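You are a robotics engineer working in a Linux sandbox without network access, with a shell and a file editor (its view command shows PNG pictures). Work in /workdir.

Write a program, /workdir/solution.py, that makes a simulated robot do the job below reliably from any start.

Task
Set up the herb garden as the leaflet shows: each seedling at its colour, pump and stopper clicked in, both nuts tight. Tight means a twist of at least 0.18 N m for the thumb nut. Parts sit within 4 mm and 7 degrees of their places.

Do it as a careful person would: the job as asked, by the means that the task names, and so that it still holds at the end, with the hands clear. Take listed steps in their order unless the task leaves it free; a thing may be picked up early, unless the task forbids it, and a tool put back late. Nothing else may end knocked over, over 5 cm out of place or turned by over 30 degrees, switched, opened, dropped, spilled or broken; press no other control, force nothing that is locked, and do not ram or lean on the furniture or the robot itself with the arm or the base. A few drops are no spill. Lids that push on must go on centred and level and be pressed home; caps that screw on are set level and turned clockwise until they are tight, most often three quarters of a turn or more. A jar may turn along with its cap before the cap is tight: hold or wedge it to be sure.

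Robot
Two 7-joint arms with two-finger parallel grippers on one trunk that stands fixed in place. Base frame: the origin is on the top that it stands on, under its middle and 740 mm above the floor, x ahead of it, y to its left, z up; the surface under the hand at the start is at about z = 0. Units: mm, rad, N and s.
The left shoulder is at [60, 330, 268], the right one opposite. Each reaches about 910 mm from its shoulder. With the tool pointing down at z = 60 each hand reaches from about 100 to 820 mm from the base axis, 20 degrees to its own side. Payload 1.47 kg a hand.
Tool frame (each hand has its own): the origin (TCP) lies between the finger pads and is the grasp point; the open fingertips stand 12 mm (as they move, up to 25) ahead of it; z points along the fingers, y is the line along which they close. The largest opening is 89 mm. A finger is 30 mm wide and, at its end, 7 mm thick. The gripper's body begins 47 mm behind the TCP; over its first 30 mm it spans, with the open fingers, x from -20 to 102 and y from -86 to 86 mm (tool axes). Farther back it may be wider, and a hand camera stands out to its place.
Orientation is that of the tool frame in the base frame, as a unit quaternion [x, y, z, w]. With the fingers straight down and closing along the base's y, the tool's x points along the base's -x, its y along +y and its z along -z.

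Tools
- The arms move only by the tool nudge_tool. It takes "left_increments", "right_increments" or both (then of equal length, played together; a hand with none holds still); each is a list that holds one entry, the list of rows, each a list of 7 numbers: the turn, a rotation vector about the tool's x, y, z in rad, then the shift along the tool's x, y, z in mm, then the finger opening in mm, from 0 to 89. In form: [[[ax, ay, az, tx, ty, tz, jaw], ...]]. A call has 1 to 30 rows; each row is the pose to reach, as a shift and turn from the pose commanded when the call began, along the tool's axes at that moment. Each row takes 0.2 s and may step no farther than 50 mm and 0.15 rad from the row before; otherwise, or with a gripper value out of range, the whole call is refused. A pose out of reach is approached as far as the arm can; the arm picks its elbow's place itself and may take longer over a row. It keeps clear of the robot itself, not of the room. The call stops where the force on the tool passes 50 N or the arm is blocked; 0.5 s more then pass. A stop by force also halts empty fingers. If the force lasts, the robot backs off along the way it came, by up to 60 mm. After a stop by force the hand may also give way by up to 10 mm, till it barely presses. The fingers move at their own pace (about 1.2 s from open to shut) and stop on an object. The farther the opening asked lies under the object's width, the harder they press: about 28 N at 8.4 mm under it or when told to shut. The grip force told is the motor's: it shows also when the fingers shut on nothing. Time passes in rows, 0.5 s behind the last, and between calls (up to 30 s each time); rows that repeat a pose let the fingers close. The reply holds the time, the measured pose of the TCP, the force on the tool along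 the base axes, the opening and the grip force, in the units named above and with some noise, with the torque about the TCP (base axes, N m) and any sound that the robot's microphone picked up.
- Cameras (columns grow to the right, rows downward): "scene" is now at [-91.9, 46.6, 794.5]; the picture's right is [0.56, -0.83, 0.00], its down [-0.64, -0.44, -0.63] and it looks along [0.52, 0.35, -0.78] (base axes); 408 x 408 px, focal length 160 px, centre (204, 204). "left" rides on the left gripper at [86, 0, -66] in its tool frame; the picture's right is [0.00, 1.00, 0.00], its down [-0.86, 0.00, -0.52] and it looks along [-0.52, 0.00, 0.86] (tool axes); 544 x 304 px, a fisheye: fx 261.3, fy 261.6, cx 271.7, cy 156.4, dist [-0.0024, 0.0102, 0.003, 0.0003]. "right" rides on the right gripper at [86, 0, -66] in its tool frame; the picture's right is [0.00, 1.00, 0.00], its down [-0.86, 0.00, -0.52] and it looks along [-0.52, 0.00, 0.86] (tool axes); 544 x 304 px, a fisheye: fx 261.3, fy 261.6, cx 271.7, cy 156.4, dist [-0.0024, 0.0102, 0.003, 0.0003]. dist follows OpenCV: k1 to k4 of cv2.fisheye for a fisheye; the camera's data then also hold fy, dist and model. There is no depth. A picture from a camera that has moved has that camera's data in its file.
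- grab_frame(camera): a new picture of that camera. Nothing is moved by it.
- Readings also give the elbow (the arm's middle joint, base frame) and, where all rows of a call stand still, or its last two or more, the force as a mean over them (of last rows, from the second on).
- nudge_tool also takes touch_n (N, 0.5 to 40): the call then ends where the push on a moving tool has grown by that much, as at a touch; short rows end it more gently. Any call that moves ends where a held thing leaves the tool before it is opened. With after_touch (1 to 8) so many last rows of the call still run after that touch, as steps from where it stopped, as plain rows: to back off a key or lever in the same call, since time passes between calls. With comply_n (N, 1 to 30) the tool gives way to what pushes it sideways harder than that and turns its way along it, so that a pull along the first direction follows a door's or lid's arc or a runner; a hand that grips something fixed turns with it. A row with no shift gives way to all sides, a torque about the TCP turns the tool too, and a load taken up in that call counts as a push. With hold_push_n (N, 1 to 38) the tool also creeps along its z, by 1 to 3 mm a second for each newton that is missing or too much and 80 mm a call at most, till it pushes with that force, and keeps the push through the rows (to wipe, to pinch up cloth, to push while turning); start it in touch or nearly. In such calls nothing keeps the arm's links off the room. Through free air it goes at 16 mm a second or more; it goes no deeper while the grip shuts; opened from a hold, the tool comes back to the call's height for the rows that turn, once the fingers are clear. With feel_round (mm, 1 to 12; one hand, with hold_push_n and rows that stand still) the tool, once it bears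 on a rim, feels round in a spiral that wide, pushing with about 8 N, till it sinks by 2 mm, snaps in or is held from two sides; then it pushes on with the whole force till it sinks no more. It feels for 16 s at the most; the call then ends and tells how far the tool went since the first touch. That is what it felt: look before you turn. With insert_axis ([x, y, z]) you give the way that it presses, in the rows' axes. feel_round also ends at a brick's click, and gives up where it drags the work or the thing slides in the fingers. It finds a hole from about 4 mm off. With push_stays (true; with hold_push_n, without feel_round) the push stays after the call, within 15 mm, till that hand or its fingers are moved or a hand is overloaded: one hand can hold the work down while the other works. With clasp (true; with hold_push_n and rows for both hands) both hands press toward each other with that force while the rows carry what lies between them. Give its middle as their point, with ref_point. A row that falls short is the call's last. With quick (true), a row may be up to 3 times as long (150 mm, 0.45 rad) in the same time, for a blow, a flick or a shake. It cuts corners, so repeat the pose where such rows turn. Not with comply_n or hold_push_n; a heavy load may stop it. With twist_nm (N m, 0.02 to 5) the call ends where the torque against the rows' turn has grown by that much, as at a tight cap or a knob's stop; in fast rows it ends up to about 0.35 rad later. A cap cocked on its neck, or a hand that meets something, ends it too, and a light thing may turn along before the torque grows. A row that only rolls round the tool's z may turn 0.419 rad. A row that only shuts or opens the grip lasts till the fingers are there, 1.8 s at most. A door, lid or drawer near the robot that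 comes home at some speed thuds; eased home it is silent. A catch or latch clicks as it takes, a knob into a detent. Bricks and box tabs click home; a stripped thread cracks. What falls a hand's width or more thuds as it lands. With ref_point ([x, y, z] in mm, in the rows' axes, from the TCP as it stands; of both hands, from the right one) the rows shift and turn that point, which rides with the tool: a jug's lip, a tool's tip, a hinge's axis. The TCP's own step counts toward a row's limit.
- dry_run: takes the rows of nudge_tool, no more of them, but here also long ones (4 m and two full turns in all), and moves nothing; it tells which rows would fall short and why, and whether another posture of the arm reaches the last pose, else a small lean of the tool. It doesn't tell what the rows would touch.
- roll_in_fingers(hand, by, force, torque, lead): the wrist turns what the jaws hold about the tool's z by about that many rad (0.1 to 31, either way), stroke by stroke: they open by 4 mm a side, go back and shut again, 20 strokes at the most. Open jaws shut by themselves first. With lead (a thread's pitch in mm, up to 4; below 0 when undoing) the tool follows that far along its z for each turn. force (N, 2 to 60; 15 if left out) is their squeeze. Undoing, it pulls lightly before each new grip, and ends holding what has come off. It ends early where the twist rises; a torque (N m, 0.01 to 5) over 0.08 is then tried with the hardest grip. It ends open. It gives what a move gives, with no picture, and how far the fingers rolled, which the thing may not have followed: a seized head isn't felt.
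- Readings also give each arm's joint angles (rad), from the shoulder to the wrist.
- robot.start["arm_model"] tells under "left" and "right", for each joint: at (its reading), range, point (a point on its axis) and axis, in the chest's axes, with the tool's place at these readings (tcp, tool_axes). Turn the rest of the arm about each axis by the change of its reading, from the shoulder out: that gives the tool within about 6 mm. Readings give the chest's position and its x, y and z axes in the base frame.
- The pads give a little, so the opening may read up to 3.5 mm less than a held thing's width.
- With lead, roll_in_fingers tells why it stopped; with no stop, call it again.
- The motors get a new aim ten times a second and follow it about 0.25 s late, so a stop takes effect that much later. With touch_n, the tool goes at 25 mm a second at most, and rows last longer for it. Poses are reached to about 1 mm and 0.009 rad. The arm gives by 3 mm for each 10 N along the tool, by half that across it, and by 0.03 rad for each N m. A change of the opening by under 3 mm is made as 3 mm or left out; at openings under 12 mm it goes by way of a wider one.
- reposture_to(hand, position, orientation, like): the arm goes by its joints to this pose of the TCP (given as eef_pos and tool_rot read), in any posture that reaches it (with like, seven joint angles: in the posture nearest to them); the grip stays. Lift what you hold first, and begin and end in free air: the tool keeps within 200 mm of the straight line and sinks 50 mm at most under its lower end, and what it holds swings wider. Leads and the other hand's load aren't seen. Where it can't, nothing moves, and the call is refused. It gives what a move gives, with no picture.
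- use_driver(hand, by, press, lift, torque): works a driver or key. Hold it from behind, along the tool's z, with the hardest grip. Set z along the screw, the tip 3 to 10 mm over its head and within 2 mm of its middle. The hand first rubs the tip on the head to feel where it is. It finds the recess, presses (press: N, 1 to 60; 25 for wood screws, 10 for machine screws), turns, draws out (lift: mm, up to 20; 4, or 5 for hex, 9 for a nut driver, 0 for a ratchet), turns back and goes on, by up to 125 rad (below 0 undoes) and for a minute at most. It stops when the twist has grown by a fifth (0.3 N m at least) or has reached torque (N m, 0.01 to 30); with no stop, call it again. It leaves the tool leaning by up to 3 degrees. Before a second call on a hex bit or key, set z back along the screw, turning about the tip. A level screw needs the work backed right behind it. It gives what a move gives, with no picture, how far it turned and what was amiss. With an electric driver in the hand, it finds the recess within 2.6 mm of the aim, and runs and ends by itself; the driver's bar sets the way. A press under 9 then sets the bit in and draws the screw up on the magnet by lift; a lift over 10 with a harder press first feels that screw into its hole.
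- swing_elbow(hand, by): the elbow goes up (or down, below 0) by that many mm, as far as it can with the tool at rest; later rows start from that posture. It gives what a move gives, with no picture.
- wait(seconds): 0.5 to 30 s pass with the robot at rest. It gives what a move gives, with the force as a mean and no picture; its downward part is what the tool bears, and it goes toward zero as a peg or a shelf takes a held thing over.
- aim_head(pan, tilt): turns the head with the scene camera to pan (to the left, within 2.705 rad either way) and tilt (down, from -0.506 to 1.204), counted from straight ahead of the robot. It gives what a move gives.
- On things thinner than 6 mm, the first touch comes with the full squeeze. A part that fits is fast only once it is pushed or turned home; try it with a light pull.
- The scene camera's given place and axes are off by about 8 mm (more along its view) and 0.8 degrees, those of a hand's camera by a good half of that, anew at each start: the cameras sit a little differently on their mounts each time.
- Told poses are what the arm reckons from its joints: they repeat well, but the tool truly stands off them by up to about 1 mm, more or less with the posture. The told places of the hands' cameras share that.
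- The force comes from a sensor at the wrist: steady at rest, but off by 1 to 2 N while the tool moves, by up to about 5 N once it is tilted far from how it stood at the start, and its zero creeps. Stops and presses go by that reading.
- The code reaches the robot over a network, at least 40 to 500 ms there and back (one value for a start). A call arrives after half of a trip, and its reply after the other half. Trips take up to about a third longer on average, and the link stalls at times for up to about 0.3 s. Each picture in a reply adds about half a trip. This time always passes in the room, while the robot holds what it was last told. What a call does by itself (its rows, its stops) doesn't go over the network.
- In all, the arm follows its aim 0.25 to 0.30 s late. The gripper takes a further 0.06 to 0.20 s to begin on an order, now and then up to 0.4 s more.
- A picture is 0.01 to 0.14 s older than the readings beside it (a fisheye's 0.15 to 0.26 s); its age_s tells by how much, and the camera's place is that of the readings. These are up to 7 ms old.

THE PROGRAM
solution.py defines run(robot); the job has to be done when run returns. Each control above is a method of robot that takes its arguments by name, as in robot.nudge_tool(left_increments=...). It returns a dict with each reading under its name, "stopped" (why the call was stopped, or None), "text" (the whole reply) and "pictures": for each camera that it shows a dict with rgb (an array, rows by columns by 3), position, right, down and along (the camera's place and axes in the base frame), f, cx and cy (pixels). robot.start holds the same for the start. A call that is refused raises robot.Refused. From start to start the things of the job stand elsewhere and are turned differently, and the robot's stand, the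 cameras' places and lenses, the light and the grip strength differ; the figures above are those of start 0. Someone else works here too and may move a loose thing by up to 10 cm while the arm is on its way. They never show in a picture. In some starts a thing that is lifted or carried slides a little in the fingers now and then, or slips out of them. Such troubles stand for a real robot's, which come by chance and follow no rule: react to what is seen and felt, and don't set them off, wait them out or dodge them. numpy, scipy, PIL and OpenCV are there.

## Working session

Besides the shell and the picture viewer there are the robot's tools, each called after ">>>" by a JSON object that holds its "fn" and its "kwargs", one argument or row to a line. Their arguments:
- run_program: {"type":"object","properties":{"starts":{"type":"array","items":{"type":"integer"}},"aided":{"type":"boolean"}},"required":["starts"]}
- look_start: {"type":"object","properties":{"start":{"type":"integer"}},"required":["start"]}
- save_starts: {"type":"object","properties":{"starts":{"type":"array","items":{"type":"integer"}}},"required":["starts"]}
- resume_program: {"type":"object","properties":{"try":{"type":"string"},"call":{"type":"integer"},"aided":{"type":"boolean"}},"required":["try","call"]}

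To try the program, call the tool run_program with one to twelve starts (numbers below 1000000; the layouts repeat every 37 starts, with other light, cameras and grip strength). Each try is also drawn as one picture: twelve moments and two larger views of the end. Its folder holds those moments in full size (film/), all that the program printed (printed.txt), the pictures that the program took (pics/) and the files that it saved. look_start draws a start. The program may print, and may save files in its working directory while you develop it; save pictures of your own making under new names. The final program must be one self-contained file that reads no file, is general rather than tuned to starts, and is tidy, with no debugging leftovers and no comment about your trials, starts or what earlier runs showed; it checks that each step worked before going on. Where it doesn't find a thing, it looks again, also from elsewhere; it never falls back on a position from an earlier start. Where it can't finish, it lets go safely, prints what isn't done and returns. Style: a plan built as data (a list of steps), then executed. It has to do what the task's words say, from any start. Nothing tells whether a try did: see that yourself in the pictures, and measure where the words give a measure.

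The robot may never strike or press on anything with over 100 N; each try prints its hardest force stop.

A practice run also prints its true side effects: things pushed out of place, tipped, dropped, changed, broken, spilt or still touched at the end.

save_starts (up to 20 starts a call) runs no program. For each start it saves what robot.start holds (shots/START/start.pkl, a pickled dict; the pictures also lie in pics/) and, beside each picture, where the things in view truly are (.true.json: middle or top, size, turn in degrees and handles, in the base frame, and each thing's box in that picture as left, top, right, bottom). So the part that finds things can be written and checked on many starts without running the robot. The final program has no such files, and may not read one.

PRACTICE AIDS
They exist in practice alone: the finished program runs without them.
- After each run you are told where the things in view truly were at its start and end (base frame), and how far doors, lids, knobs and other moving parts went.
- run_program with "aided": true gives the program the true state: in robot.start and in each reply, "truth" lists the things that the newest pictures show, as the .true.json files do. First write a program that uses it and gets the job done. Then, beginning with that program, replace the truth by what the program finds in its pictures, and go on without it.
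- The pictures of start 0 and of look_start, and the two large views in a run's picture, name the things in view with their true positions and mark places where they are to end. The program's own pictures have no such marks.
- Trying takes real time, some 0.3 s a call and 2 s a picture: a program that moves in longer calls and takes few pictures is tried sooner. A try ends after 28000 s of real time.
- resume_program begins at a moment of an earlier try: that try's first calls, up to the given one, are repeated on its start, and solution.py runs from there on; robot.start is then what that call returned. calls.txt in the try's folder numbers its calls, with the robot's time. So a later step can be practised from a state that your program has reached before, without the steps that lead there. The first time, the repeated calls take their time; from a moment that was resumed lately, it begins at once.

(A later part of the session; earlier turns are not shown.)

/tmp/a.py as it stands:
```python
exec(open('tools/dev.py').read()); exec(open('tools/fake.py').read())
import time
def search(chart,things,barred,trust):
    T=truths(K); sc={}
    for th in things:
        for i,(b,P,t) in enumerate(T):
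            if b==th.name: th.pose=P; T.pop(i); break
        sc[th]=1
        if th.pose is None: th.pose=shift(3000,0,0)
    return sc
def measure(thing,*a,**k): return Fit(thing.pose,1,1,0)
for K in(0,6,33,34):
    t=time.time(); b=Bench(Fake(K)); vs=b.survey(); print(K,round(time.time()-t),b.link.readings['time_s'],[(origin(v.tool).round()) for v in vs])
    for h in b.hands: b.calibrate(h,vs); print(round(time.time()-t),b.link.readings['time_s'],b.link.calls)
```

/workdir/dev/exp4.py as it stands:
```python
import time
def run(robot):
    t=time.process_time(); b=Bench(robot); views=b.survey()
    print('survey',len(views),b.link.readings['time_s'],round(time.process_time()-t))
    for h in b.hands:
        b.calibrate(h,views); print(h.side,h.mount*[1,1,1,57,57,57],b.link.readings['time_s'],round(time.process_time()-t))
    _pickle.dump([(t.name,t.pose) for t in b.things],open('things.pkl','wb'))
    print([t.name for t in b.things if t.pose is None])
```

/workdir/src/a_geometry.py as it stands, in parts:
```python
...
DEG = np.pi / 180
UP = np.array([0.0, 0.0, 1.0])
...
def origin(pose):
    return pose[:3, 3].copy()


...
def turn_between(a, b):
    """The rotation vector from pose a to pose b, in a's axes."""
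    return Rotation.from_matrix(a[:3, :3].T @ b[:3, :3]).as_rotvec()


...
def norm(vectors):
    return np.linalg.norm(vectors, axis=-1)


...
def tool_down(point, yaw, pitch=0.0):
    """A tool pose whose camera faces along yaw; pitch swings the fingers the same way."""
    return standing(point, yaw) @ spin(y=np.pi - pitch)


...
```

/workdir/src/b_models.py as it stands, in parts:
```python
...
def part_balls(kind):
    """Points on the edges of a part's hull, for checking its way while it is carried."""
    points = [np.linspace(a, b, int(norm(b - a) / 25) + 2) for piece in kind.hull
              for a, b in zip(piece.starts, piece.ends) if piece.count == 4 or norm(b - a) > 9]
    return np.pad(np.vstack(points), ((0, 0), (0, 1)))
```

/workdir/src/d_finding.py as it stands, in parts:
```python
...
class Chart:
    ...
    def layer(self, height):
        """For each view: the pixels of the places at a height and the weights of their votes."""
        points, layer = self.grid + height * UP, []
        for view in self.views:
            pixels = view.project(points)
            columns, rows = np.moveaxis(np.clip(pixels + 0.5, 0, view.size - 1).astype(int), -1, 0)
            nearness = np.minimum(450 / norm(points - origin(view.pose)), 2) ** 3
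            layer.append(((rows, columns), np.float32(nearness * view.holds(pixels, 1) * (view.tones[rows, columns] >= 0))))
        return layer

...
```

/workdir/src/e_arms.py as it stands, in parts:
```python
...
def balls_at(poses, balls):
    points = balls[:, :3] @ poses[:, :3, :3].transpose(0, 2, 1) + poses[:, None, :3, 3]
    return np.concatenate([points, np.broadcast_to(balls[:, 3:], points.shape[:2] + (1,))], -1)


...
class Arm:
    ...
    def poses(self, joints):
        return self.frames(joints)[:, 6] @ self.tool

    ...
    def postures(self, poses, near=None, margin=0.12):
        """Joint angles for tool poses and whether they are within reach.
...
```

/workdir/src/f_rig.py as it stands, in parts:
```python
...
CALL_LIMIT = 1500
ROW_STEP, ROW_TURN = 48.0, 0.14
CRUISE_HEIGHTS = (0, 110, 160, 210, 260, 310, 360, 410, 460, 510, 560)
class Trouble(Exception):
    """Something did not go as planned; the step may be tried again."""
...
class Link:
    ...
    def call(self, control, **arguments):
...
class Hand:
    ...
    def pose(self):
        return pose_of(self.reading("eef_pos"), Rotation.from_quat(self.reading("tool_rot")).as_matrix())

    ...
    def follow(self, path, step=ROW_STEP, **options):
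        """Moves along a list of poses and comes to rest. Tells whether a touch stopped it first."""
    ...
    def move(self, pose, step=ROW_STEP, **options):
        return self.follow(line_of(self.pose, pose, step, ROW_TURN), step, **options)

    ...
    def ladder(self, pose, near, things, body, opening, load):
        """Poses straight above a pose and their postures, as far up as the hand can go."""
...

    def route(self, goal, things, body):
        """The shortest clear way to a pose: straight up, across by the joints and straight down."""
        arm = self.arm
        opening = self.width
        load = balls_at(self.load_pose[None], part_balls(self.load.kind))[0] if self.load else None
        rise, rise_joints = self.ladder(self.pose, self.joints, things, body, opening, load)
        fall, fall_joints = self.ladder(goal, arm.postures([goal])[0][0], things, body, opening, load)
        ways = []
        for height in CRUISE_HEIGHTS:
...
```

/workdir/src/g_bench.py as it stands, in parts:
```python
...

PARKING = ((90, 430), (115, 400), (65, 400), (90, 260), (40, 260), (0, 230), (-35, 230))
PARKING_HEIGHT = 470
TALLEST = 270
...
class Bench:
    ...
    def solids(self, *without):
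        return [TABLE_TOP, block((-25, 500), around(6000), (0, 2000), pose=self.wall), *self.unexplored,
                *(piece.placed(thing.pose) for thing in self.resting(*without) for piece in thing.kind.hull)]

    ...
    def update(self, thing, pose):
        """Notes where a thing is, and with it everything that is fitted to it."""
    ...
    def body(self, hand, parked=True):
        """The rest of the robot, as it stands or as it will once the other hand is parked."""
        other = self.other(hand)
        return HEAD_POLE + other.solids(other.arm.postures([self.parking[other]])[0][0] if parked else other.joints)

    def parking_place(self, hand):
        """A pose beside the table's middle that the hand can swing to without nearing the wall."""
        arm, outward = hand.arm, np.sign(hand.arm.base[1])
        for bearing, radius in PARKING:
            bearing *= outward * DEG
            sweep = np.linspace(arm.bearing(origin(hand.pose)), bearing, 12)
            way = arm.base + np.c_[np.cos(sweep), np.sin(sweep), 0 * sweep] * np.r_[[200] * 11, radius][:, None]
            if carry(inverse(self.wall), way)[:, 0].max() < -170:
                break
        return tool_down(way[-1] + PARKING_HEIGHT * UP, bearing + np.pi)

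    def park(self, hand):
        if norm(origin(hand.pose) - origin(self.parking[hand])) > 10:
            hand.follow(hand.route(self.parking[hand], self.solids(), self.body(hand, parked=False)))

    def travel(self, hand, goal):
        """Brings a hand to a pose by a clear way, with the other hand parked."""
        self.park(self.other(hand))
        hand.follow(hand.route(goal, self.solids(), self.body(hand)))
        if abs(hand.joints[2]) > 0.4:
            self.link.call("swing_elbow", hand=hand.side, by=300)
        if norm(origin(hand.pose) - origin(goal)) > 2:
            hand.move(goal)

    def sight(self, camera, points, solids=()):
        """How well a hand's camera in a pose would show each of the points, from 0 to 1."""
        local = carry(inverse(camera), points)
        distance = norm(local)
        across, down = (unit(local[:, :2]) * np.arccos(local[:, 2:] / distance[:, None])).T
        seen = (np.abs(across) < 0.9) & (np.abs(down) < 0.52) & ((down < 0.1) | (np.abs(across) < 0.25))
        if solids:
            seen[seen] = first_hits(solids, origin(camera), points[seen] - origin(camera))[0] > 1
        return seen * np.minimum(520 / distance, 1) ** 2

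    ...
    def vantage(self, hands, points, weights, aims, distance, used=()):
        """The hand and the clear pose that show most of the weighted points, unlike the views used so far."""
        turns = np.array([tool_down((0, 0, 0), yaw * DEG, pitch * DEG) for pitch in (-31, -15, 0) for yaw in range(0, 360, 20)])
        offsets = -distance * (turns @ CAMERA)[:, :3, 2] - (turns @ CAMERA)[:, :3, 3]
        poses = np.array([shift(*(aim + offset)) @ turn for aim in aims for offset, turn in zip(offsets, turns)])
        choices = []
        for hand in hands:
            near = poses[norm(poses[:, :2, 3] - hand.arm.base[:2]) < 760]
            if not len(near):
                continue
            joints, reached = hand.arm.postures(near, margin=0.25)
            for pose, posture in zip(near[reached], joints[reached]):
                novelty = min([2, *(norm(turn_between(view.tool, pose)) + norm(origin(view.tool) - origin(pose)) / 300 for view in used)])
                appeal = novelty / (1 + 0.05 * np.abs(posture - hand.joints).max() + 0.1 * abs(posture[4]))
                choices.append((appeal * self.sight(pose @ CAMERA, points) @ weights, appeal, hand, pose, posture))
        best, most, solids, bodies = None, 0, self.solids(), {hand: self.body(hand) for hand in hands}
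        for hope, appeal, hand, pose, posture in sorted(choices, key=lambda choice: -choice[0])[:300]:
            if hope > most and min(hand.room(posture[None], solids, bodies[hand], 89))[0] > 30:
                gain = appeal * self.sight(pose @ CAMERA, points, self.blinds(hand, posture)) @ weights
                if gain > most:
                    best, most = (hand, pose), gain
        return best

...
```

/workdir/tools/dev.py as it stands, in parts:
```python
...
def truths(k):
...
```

View /workdir/pics/m.png

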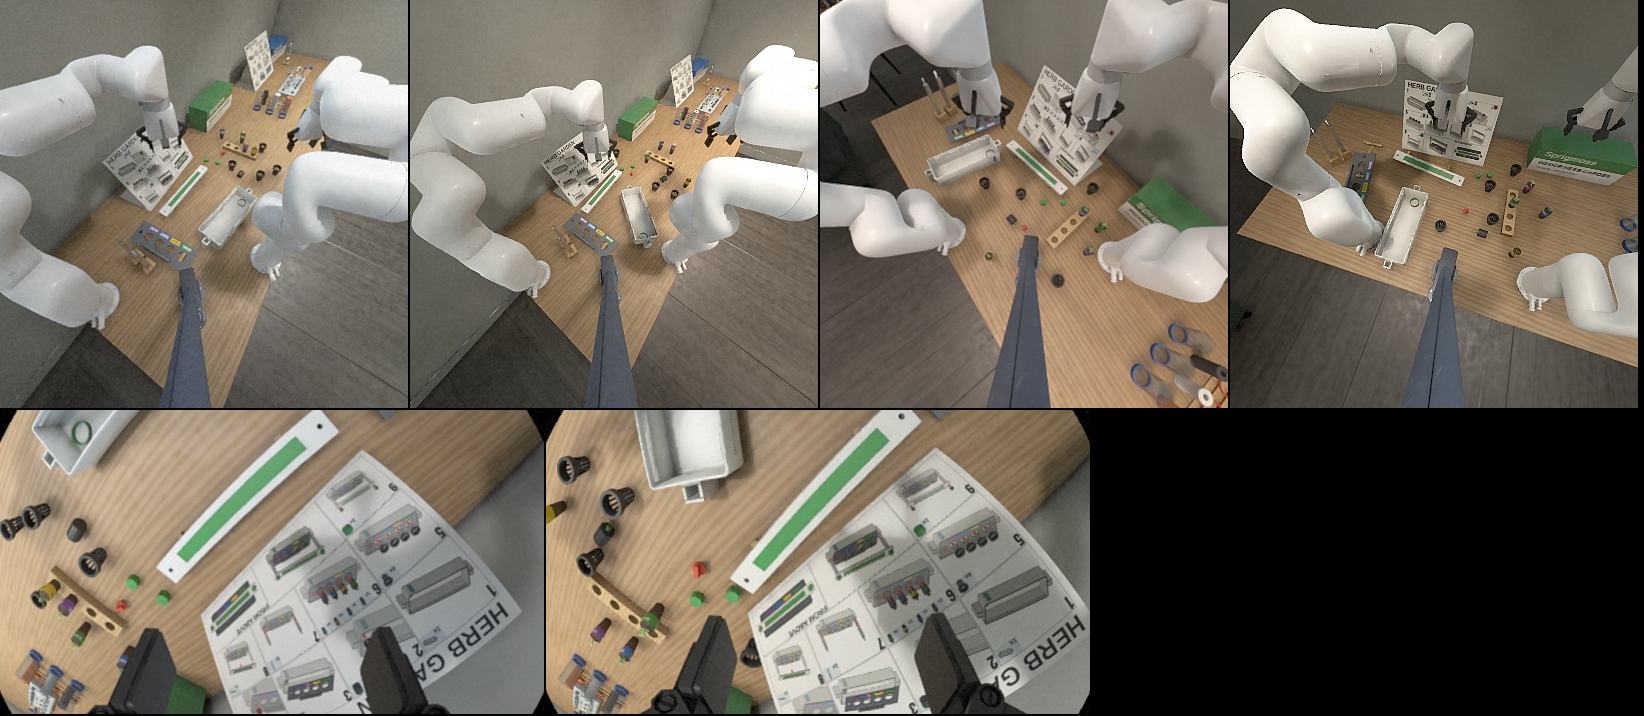

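```bash
cd /workdir && python3 - <<'E'
s=open('src/f_rig.py').read()
a=s.index('    def route(')
s=s[:a]+'''    def route(self, goal, things, body, start=None):
        """The shortest clear way to a pose: poses straight up, postures across and poses straight down."""
        arm, opening = self.arm, self.width
        start = self.joints if start is None else start
        load = balls_at(self.load_pose[None], part_balls(self.load.kind))[0] if self.load else None
        rise, rise_joints = self.ladder(self.pose, start, things, body, opening, load)
        fall, fall_joints = self.ladder(goal, arm.postures([goal])[0][0], things, body, opening, load)
        ways = {}
        for height in CRUISE_HEIGHTS:
            up, down = (min(np.searchsorted(poses[:, 2, 3], height), len(poses) - 1) for poses in (rise, fall))
            first, last = rise_joints[up], fall_joints[down]
            for radius in (0, 400, 300, 220, 160):
                stations = [first, last]
                if radius:
                    middle, reached = arm.postures([tool_down(arm.base + (radius, 0, height), np.pi)])
                    if not reached[0]:
                        continue
                    stations[1:1] = [np.r_[end[0] + end[2], middle[0, 1:6], end[6]] for end in (first, last)]
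                joints = np.vstack([between(a, b, 0.06) for a, b in zip([first] + stations, stations)])
                run = np.cumsum(norm(np.diff(arm.poses(joints)[:, :3, 3], axis=0, prepend=[origin(rise[up])])))
                ways[run[-1] + 23 * (up + down) + (80 if radius else 0)] = up, down, stations, joints, run
        best, widest = None, -12.0
        for _, (up, down, stations, joints, run) in sorted(ways.items()):
            from_things, from_body = self.room(joints, things, body, opening, load)
            room = np.minimum(from_things, from_body + 4)
            spare = np.min(room - np.minimum(22, np.minimum(room[0] + run / 4, room[-1] + (run[-1] - run) / 4)))
            spare += min(max(room[0], -10 * up), 0) + min(max(room[-1], -10 * down), 0)
            if spare > widest:
                best, widest = (rise[up], stations, fall[down]), spare
            if spare >= -0.5:
                break
        if best is None:
            raise Trouble(f"the {self.side} hand has no clear way to {origin(goal).round()}")
        return best

    def go(self, goal, things, body):
        top, stations, above = self.route(goal, things, body)
        if top[2, 3] > self.pose[2, 3] + 1:
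            self.move(top)
        for first, last in zip(stations, stations[1:]):
            weights = np.array([1, 1, 1, 1, 1, 1, 0.3])
            for posture in np.linspace(first, last, int(np.ceil(np.abs((last - first) * weights).max() / SWING)) + 1)[1:]:
                self.reposture(above if np.allclose(posture, stations[-1]) else self.arm.poses(posture[None])[0], posture)
        self.move(goal)

    def reposture(self, pose, posture):
        reply = self.link.call("reposture_to", hand=self.side, position=origin(pose).tolist(),
                               orientation=Rotation.from_matrix(pose[:3, :3]).as_quat().tolist(), like=posture.tolist())
        if reply["stopped"]:
            raise Trouble(reply["stopped"])


def between(first, last, step):
    return np.linspace(first, last, int(np.abs(last - first).max() / step) + 2)[1:]
'''
s=s.replace("ROW_STEP, ROW_TURN = 48.0, 0.14","ROW_STEP, ROW_TURN, SWING = 48.0, 0.14, 1.0")
open('src/f_rig.py','w').write(s)
s=open('src/g_bench.py').read()
s=s.replace('''PARKING = ((90, 430), (115, 400), (65, 400), (90, 260), (40, 260), (0, 230), (-35, 230))
PARKING_HEIGHT = 470''','''PARKING = ((90, 400, 500), (115, 400, 500), (65, 400, 500), (90, 250, 560), (40, 250, 560), (0, 230, 560), (-35, 230, 560))''')
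s=s.replace("for bearing, radius in PARKING:","for bearing, radius, height in PARKING:").replace("PARKING_HEIGHT * UP","height * UP")
s=s.replace("hand.follow(hand.route(self.parking[hand], self.solids(), self.body(hand, parked=False)))","hand.go(self.parking[hand], self.solids(), self.body(hand, parked=False))")
a=s.index("        hand.follow(hand.route(goal"); b=s.index("    def sight(")
s=s[:a]+"        hand.go(goal, self.solids(), self.body(hand))\n\n"+s[b:]
s=s.replace('''                appeal = novelty / (1 + 0.05''','''                appeal = novelty / (1 + 0.15 * idle + 0.05''').replace('''            joints, reached = hand.arm.postures(near, margin=0.25)
''','''            joints, reached = hand.arm.postures(near, margin=0.25)
            idle = bool(used) and used[-1].mount is not hand.mount
''')
open('src/g_bench.py','w').write(s)
E
cat >> tools/fake.py <<'E'
    def reposture_to(s,hand,position,orientation,like):
        s.st.update({hand+'_eef_pos':position,hand+'_tool_rot':orientation,hand+'_joint angles':like}); s.st['time_s']+=2; return s.reply()
E
sed -i 's/for K in(0,6,33,34)/for K in(23,6,34)/' /tmp/a.py; timeout 500 python3 /tmp/a.py
cat > tools/ev.py <<'E'
exec(open('/workdir/tools/dev.py').read())
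for run in sys.argv[1:]:
    k=int(run.split('start')[1]); T=truths(k); line=''
    for n,P in pickle.load(open(f'runs/{run}/things.pkl','rb')):
        tt=[(norm(origin(Q)-origin(P)),turn_between(P,Q)) for b,Q,t in T if b==n] if P is not None else []
        if tt: d,a=min(tt,key=lambda x:x[0]); line+=f' {n[:4]}{d:.0f}'+(f'/{norm(a)/DEG:.0f}' if n in('tank','deck','pump') else '')
        elif P is None: line+=f' {n}:NONE'
    print(run,line)
E
python3 tools/ev.py 014_start{37,71,57,51,64}; python3 tools/build.py dev/exp4.py dev/record.py
```

```text
23 5 56.4 [array([307., 172., 379.]), array([440., 434., 379.]), array([ 360., -259.,  413.]), array([142., 922., 379.]), array([440., -91., 379.]), array([440., 669., 379.])]
5 75.2 52
6 119.2 80
6 5 58.8 [array([ 287., -336.,  379.]), array([ 631., -211.,  379.]), array([112.,   9., 379.]), array([ 551., -500.,  379.]), array([-98., 471., 379.]), array([342., 171., 419.])]
6 81.6 56
7 103.6 73
34 7 51.6 [array([208., 220., 379.]), array([-100., -196.,  413.]), array([563., 157., 379.]), array([613., 645., 413.]), array([-296.,   88.,  379.]), array([106.,  -1., 419.])]
7 68.4 49
8 92.4 67
014_start37  lamp5 deck6/0 tank1/0 sage3 mint5 thym4 basi2 bask4 bask6 bask4 bask4 pump1/4 nut2 nut3 post4 post3
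014_start71  lamp1 deck4/1 tank1/0 sage2 mint3 thym2 basi3 bask3 bask4 bask3 bask3 pump2/0 nut1 nut2 post2 post2
014_start57  lamp9 deck7/3 tank1/0 sage4 mint5 thym3 basi4 bask3 bask4 bask4 bask4 pump3/56 nut1 nut3 post3 post5
014_start51  lamp5 deck10/1 tank2/0 stop3 sage5 mint7 thym3 basi4 bask5 bask5 bask5 bask7 pump7/1 nut9 nut7 post4 post64
014_start64  lamp4 deck4/10 tank1/0 sage6 mint4 thym6 basi5 bask1 bask6 bask5 bask7 pump5/0 nut2 nut2 post6 post6
```

```bash
cd /workdir; ls; wc -l src/*.py tools/*.py dev/*.py; ls runs | tail -20
```

```text
dev
pics
runs
shots
solution.py
src
start0
tools
  182 src/a_geometry.py
  215 src/b_models.py
  232 src/c_vision.py
  165 src/d_finding.py
  111 src/e_arms.py
  179 src/f_rig.py
  172 src/g_bench.py
   43 tools/ba.py
    4 tools/build.py
   70 tools/dev.py
    8 tools/ev.py
   21 tools/fake.py
   47 tools/geo.py
   10 tools/lay.py
   14 tools/mont.py
    1 dev/arm3.py
   40 dev/base0.py
   52 dev/exp1.py
   31 dev/exp2.py
   15 dev/exp3.py
    8 dev/exp4.py
   83 dev/kin0.py
   26 dev/record.py
 1729 total
007_start3
008_start3
009_start3
010_start3
011_start3
012_start3
013_start0
013_start17
013_start23
013_start34
013_start35
013_start6
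014_start37
014_start43
014_start51
014_start57
014_start60
014_start64
014_start70
014_start71
```

```bash
cd /workdir; cat src/a_geometry.py src/b_models.py
```

```text
"""Assembles the indoor herb garden in the order of its leaflet.

The hand cameras find every part by matching a model of it to their pictures.
Each part is picked up, checked in the fingers, set in its place and checked again.
Lengths are in mm, angles in rad and forces in N; a pose is a 4 x 4 matrix.
"""
import copy
import functools
from dataclasses import dataclass, field

import cv2
import numpy as np
from scipy import ndimage
from scipy.spatial.transform import Rotation

DEG = np.pi / 180
UP = np.array([0.0, 0.0, 1.0])


# ---------------------------------------------------------------- geometry

def pose_of(point=(0, 0, 0), rotation=None):
    pose = np.eye(4)
    pose[:3, 3] = point
    if rotation is not None:
        pose[:3, :3] = rotation
    return pose


def shift(x=0.0, y=0.0, z=0.0):
    return pose_of((x, y, z))


def spin(x=0.0, y=0.0, z=0.0):
    return pose_of(rotation=Rotation.from_rotvec([x, y, z]).as_matrix())


def standing(point, yaw=0.0):
    return pose_of(point) @ spin(z=yaw)


def inverse(pose):
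    return pose_of(-pose[:3, :3].T @ pose[:3, 3], pose[:3, :3].T)


def carry(pose, points):
    return np.asarray(points, float) @ pose[:3, :3].T + pose[:3, 3]


def raised(pose, height):
    return shift(z=height) @ pose


def origin(pose):
    return pose[:3, 3].copy()


def heading(pose):
    return np.arctan2(pose[1, 0], pose[0, 0])


def lean(pose):
    return np.arccos(np.clip(pose[2, 2], -1, 1))


def turn_between(a, b):
    """The rotation vector from pose a to pose b, in a's axes."""
    return Rotation.from_matrix(a[:3, :3].T @ b[:3, :3]).as_rotvec()


def displaced(pose, step):
    """The pose after a shift step[:3] and a turn step[3:] in its own axes."""
    return pose @ pose_of(step[:3], Rotation.from_rotvec(step[3:6]).as_matrix())


def norm(vectors):
    return np.linalg.norm(vectors, axis=-1)


def unit(vectors):
    return vectors / np.maximum(norm(vectors), 1e-9)[..., None]


def wrap(angle):
    return (angle + np.pi) % (2 * np.pi) - np.pi


def tool_down(point, yaw, pitch=0.0):
    """A tool pose whose camera faces along yaw; pitch swings the fingers the same way."""
    return standing(point, yaw) @ spin(y=np.pi - pitch)


class Piece:
    """A convex prism or cone: the unit from which models, obstacles and the gripper are made.

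    tone names its colour; a hollow piece is an opening in the solid piece listed before it.
    """

    def __init__(self, outline, low, high, tone=None, taper=1.0, hollow=False, drawn=True, pose=None):
        outline = np.asarray(outline, float)
        middle, count = outline.mean(0), len(outline)
        bottom = np.c_[middle + (outline - middle) * taper, np.full(count, low)]
        top = np.c_[outline, np.full(count, high)]
        if pose is not None:
            bottom, top = carry(pose, bottom), carry(pose, top)
        after = np.roll(np.arange(count), -1)
        axis = UP if pose is None else pose[:3, 2]
        self.normals = np.vstack([unit(np.cross(top[after] - top, top - bottom)), -axis, axis])
        self.offsets = np.sum(self.normals * np.vstack([top, bottom[0], top[0]]), 1)
        sides = np.arange(count)
        self.starts = np.vstack([top, bottom[after], bottom[after]])
        self.ends = np.vstack([top[after], bottom, top[after]])
        self.faces = np.vstack([np.c_[np.full(count, count + 1), sides],
                                np.c_[np.full(count, count), sides], np.c_[sides, after]])
        self.corners = np.vstack([bottom, top])
        self.tone, self.hollow, self.drawn, self.count = tone, hollow, drawn and tone is not None, count

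    def placed(self, pose):
        moved = copy.copy(self)
        moved.normals = self.normals @ pose[:3, :3].T
        moved.offsets = self.offsets + moved.normals @ pose[:3, 3]
        moved.starts, moved.ends, moved.corners = (carry(pose, p) for p in (self.starts, self.ends, self.corners))
        return moved

    def distance(self, points):
        """A lower bound on the distance of points from the piece, negative inside."""
        return (points @ self.normals.T - self.offsets).max(-1)

    def crossing(self, eye, rays):
        """Where the lines eye + t * ray enter and leave the piece."""
        room = self.offsets - self.normals @ eye
        speed = rays @ self.normals.T
        time = room / np.where(np.abs(speed) < 1e-9, 1e-9, speed)
        return np.where(speed < -1e-9, time, -np.inf).max(-1), np.where(speed >= -1e-9, time, np.inf).min(-1)

    def outline(self, eye, spacing):
        """Points on the silhouette seen from eye, and the silhouette's direction at each."""
        facing = self.normals @ eye > self.offsets
        if self.hollow:
            facing[:self.count] = ~facing[:self.count]
        first, second = facing[self.faces[:, 0]], facing[self.faces[:, 1]]
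        chosen = first != second
        if self.hollow:
            chosen[2 * self.count:] = False
        starts, runs = self.starts[chosen], (self.ends - self.starts)[chosen]
        sense = np.where(first[chosen] != self.hollow, 1.0, -1.0)
        lengths = norm(runs)
        reach = np.cumsum(lengths)
        if not len(reach):
            return np.zeros((0, 3)), np.zeros((0, 3))
        along = np.arange(spacing / 2, reach[-1], spacing)
        index = np.searchsorted(reach, along)
        share = 1 - (reach[index] - along) / lengths[index]
        return starts[index] + runs[index] * share[:, None], unit(runs[index]) * sense[index, None]


def block(xs, ys, zs, tone=None, corner=0.0, **options):
    (x0, x1), (y0, y1) = sorted(xs), sorted(ys)
    outline = []
    for k, (x, y) in enumerate([(x1 - corner, y1 - corner), (x0 + corner, y1 - corner),
                                (x0 + corner, y0 + corner), (x1 - corner, y0 + corner)]):
        for angle in (k + np.linspace(0, 1, 4 if corner else 1)) * np.pi / 2:
            outline.append((x + corner * np.cos(angle), y + corner * np.sin(angle)))
    return Piece(outline, *sorted(zs), tone, **options)


def cone(radius, zs, tone=None, foot=None, at=(0, 0), **options):
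    count = 32 if radius > 8 and tone else 16
    angles = np.arange(count) * 2 * np.pi / count
    outline = np.c_[np.cos(angles), np.sin(angles)] * radius * (1 + 3 / count ** 2) + at
    return Piece(outline, *zs, tone, taper=(foot or radius) / radius, **options)


def around(size):
    return -size / 2, size / 2


def line_of(start, end, step, turn_step):
    """Evenly spaced poses on the straight way from start to end, without start."""
    run, turn = origin(end) - origin(start), turn_between(start, end)
    count = int(max(1, np.ceil(norm(run) / step), np.ceil(norm(turn) / turn_step)))
    return [shift(*run * k / count) @ start @ spin(*turn * k / count) for k in range(1, count + 1)]
# ---------------------------------------------------------------- the kit

SHADES = {
    "wood": [(124, 98, 73), (80, 62, 45), (165, 135, 105)],
    "white": [(195, 196, 192), (140, 140, 138)],
    "grey": [(72, 75, 79), (100, 101, 105)],
    "black": [(32, 30, 28), (16, 15, 14)],
    "green": [(63, 115, 68), (46, 62, 32), (75, 98, 56), (117, 149, 121)],
    "yellow": [(160, 134, 45), (104, 80, 24), (105, 80, 42)],
    "blue": [(47, 53, 75), (62, 66, 83), (125, 140, 187)],
    "purple": [(62, 40, 60), (153, 128, 185)],
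    "red": [(145, 52, 43), (85, 35, 28)],
    "soil": [(34, 23, 14)],
}
TONES = {"shade": (120, 114, 107), "steel": (120, 120, 124), "mirror": (90, 76, 60),
         **{tone: shades[0] for tone, shades in SHADES.items()}}
LOOKS = {"white": ("white", "grey"), "shade": ("white", "grey"), "steel": ("white", "grey", "blue"),
         "mirror": ("grey",), "grey": ("grey", "black", "blue"), "black": ("black", "grey"), "soil": ("soil", "black", "grey")}
WOOD = np.array(TONES["wood"], float)

HERBS = {"basil": "green", "thyme": "yellow", "mint": "blue", "sage": "purple"}
HOLES = {"basil": (-98.0, 2.0), "thyme": (-40.0, 2.0), "mint": (18.0, 2.0), "sage": (76.0, 2.0)}
RING_X, TANK_FLOOR, LEDGE, TANK_RIM = 120.0, 4.0, 58.0, 70.0
SOCKET_X, SOCKET_FLOOR, SOCKET_TOP = 164.0, 6.0, 60.0
DECK_THICK, FIN_Y, FIN_THICK, FIN_TOP, STOPPER_X = 6.0, 41.6, 11.8, 24.0, 122.0
FLANGE, BASKET_RIM, BASKET_TOP, BASKET_FLOOR = 9.75, 40.5, 51.0, 3.0
POST_WIDE, POST_SHOULDER, POST_TOP = 16.0, 190.0, 218.0
LAMP_THICK, NUT_TOP = 16.0, 19.0
ENDS = (-1, 1)


def white_block(xs, ys, height, corner=0.0):
    """A white block of which only the top's outline is reliable, as its sides lie in shade."""
    return [block(xs, ys, (height - 0.5, height), "white", corner),
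            block(xs, ys, (0, height - 0.5), "shade", corner, drawn=False)]


def tank_model():
    inside = around(294), around(108.4)
    pieces = []
    for piece in white_block(around(299.5), around(114.7), TANK_RIM, 7.5):
        pieces += [piece, block(*inside, (TANK_FLOOR, TANK_RIM), corner=5, hollow=True)]
    pieces += [block(*inside, (0, TANK_FLOOR + 0.1), "white", drawn=False),
               cone(21, (TANK_FLOOR, 12.2), "green", at=(RING_X, 0)),
               cone(17.85, (TANK_FLOOR, 12.2), "green", at=(RING_X, 0), hollow=True)]
    for end in ENDS:
        pieces += white_block((end * 150, end * 178), around(28), SOCKET_TOP)
    return pieces


def deck_model():
    plate = (0, DECK_THICK)
    pieces = [block(around(290), around(106), plate, "grey"), cone(9.5, plate, "grey", at=(STOPPER_X, 0), hollow=True)]
    pieces += [cone(20, plate, "grey", at=hole, hollow=True) for hole in HOLES.values()]
    pieces += [block(around(139), np.add(FIN_Y, around(FIN_THICK)), (DECK_THICK, FIN_TOP), "grey")]
    return pieces + [block(np.add(HOLES[herb][0], around(46.3)), (-47.25, -29), (DECK_THICK, DECK_THICK + 0.2), tone)
                     for herb, tone in HERBS.items()]


def lamp_model():
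    top = (LAMP_THICK, LAMP_THICK + 0.1)
    return [*white_block(around(360), around(46), LAMP_THICK), block(around(259), around(22.75), top, "green"),
            *(cone(4, top, "black", at=(end * SOCKET_X, 0)) for end in ENDS)]


def seedling_model(tone):
    return [cone(16.9, (39, 64.5), tone, foot=15.35), cone(15.3, (0, 39), "soil", foot=11), cone(9, (70, 86), "green", drawn=False)]


def leaflet_model():
    slope = spin(y=-np.pi / 3)
    return [block((0, 297), around(420), (-1, 0), "white", pose=slope),
            *(block((x, x + 30), around(420), (-2, -1), "white", pose=slope, drawn=False) for x in (0, 130, 267))]


def tank_hull():
    walls = [block(around(300), (end * 54.2, end * 57.5), (0, TANK_RIM)) for end in ENDS]
    walls += [block((end * 147, end * 150), around(115), (0, TANK_RIM)) for end in ENDS]
    return walls + [block((end * 150, end * 178), around(28), (0, SOCKET_TOP)) for end in ENDS]


@dataclass(eq=False)
class Kind:
    """What a sort of part looks like, the room that it takes and how it is held.

    sides counts the turns about z that look alike; 0 stands for round. It is looked for upright on a
    support, with some play in height and lean, or fallen over by one of the tilts. The fingers close along
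    its y on a width about y = across, with their tips at one of the heights holds and slides along x.
    """
    model: list
    hull: list
    count: int = 1
    sides: int = 0
    support: float = 0.0
    play: tuple = (0.0, 0.0)
    tilts: tuple = ()
    width: float = 0.0
    across: float = 0.0
    holds: tuple = ()
    slides: tuple = (0,)
    squeeze: float = 10.0

    def __post_init__(self):
        self.corners = np.vstack([piece.corners for piece in self.hull])
        self.height = self.corners[:, 2].max()
        self.reach = norm(self.corners[:, :2]).max()
        self.turns = np.array([spin(z=2 * np.pi * k / (self.sides or 24)) for k in range(self.sides or 24)])

    def fallen(self, tilt):
        """Its pose when it has tipped over and lies on the table at the origin."""
        pose = spin(y=-tilt * DEG) @ shift(z=-self.height / 2)
        return raised(pose, -carry(pose, self.corners)[:, 2].min())


KINDS = {
    "lamp": Kind(lamp_model(), [block(around(360), around(46), (0, LAMP_THICK))],
                 sides=2, support=12, play=(10, 0.15), width=46, holds=(2.5, 6, 9), slides=(0, -25, 25)),
    "deck": Kind(deck_model(), [block(around(290), around(106), (0, DECK_THICK)),
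                                block(around(140), np.add(FIN_Y, around(FIN_THICK)), (0, FIN_TOP))],
                 sides=1, support=12, play=(10, 0.1), width=FIN_THICK, across=FIN_Y, holds=(14,),
                 slides=(0, -15, 15, -30, 30, -45, 45)),
    "tank": Kind(tank_model(), tank_hull(), sides=1),
    "carton": Kind([*(block(around(126), around(388), (z, z + 1), tone, drawn=False) for z, tone in ((0, "white"), (152, "green"))),
                    block(around(126), around(388), (0, 153), "green")], [block(around(140), around(410), (0, 160))], sides=2),
    "leaflet": Kind(leaflet_model(), [Piece([(-5, 0), (200, 0), (157, 266), (145, 266)], *around(434), pose=spin(x=np.pi / 2))],
                    sides=1),
    "stopper": Kind([cone(13, (FLANGE, 12), "red"), block(around(21.75), around(6.75), (12, 26), "red"),
                     cone(8, (0, FLANGE), "red", foot=6)], [cone(13, (0, 12)), block(around(22), around(7), (12, 26))],
                    sides=2, width=6.75, holds=(13.5,)),
    **{herb: Kind(seedling_model(tone), [cone(17, (0, 64.5), foot=13), cone(15, (64.5, 86))],
                  support=2, play=(1, 0), width=32.5, holds=(51.5,), squeeze=3) for herb, tone in reversed(HERBS.items())},
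    "basket": Kind([cone(23.6, (BASKET_RIM, BASKET_TOP), "black"), cone(19.5, (0, BASKET_RIM), "black", foot=14)],
                   [cone(23.6, (BASKET_RIM, BASKET_TOP)), cone(20, (0, BASKET_RIM), foot=14)],
                   count=4, width=47.2, holds=(41.5,), squeeze=4),
    "pump": Kind([cone(17, (0, 36), "black"), cone(4.75, (36, 46), "green")], [cone(17, (0, 36)), cone(5, (36, 46))],
                 tilts=(90,), width=34, holds=(12, 6, 18)),
    "nut": Kind([cone(13.4, (0, NUT_TOP), "green")], [cone(14, (0, NUT_TOP))], count=2, width=27, holds=(4,)),
    "post": Kind([block(around(POST_WIDE), around(POST_WIDE), (POST_SHOULDER - 0.5, POST_SHOULDER), "steel"),
                  block(around(POST_WIDE), around(POST_WIDE), (0, POST_SHOULDER - 0.5), "mirror"),
                  cone(3, (POST_SHOULDER, POST_TOP), "steel", drawn=False)],
                 [block(around(POST_WIDE), around(POST_WIDE), (0, POST_SHOULDER)), cone(3, (POST_SHOULDER, POST_TOP))],
                 count=2, sides=4, support=6, play=(0, 0.02), width=POST_WIDE, holds=(158, 168)),
}


@dataclass(eq=False)
class Thing:
    """One part or fixture. Once it is fitted to a base, seat is its pose in that base's frame."""
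    name: str
    pose: np.ndarray = None
    base: "Thing" = None
    seat: np.ndarray = None

    @property
    def kind(self):
        return KINDS[self.name]

    @property
    def middle(self):
        return carry(self.pose, (0, 0, self.kind.height / 2))


# ---------------------------------------------------------------- the gripper

CAMERA = pose_of((86, 0, -66)) @ spin(y=-0.5435) @ spin(z=np.pi / 2)


def finger_tips(opening):
    """How far the fingertips stand ahead of the TCP."""
    return 12 + 13 * np.sqrt(max(0.0, 1 - (opening / 89) ** 2))


def finger_pieces(opening):
    """The fingers as they hide things from the hand's own camera."""
    tip, inner = finger_tips(opening), opening / 2
    pieces = []
    for side in ENDS:
        pieces += [block((-16.5, 16.5), (side * (inner - 0.5), side * (inner + 8.5)), (tip - 22, tip + 1)),
                   block((-17, 17), (side * (inner - 0.5), side * (inner + 14)), (tip - 64, tip - 18)),
                   block((-17, 17), (side * (inner - 2), side * (inner + 24)), (tip - 70, tip - 34))]
    return pieces


def shell(xs, ys, zs, spacing):
    """Points on the surface of a box, as balls of no radius."""
    axes = [np.linspace(low, high, int(np.ceil(abs(high - low) / spacing)) + 1) for low, high in (xs, ys, zs)]
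    grid = np.stack(np.meshgrid(*axes, [0.0], indexing="ij"), -1)[..., 0, :]
    outer = np.ones(grid.shape[:3], bool)
    outer[1:-1, 1:-1, 1:-1] = False
    return grid[outer]


def rod(start, end, radius, count):
    return np.c_[np.linspace(start, end, count), np.full(count, radius)]


@functools.cache
def gripper_balls(opening):
    """The gripper's shape as rows of x, y, z and radius in the tool frame."""
    tip, inner = finger_tips(opening), opening / 2
    knuckle = (0, 44 + 0.385 * opening, tip - 67 - 0.145 * opening)
    half = np.vstack([shell(around(30), (inner, inner + 7.3), (tip - 20, tip), 8),
                      shell(around(30), (inner + 4, inner + 13), (tip - 46, tip - 28), 15),
                      rod((0, inner + 11, tip - 47), knuckle, 9, 5), rod(knuckle, (0, 45, -82), 9, 3)])
    return np.vstack([half, half * (1, -1, 1, 1),
                      shell((-23, 31), around(104), (-75, -47), 15), shell((-34, 36), around(100), (-150, -92), 20),
                      shell((-58, -33), around(32), (-119, -82), 16), shell((80, 111), around(28), (-96, -65), 15),
                      rod((38, 0, -120), (85, 0, -88), 9, 4), rod((0, 0, -170), (0, 0, -250), 46, 3)])


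def part_balls(kind):
    """Points on the edges of a part's hull, for checking its way while it is carried."""
    points = [np.linspace(a, b, int(norm(b - a) / 25) + 2) for piece in kind.hull
              for a, b in zip(piece.starts, piece.ends) if piece.count == 4 or norm(b - a) > 9]
    return np.pad(np.vstack(points), ((0, 0), (0, 1)))
```

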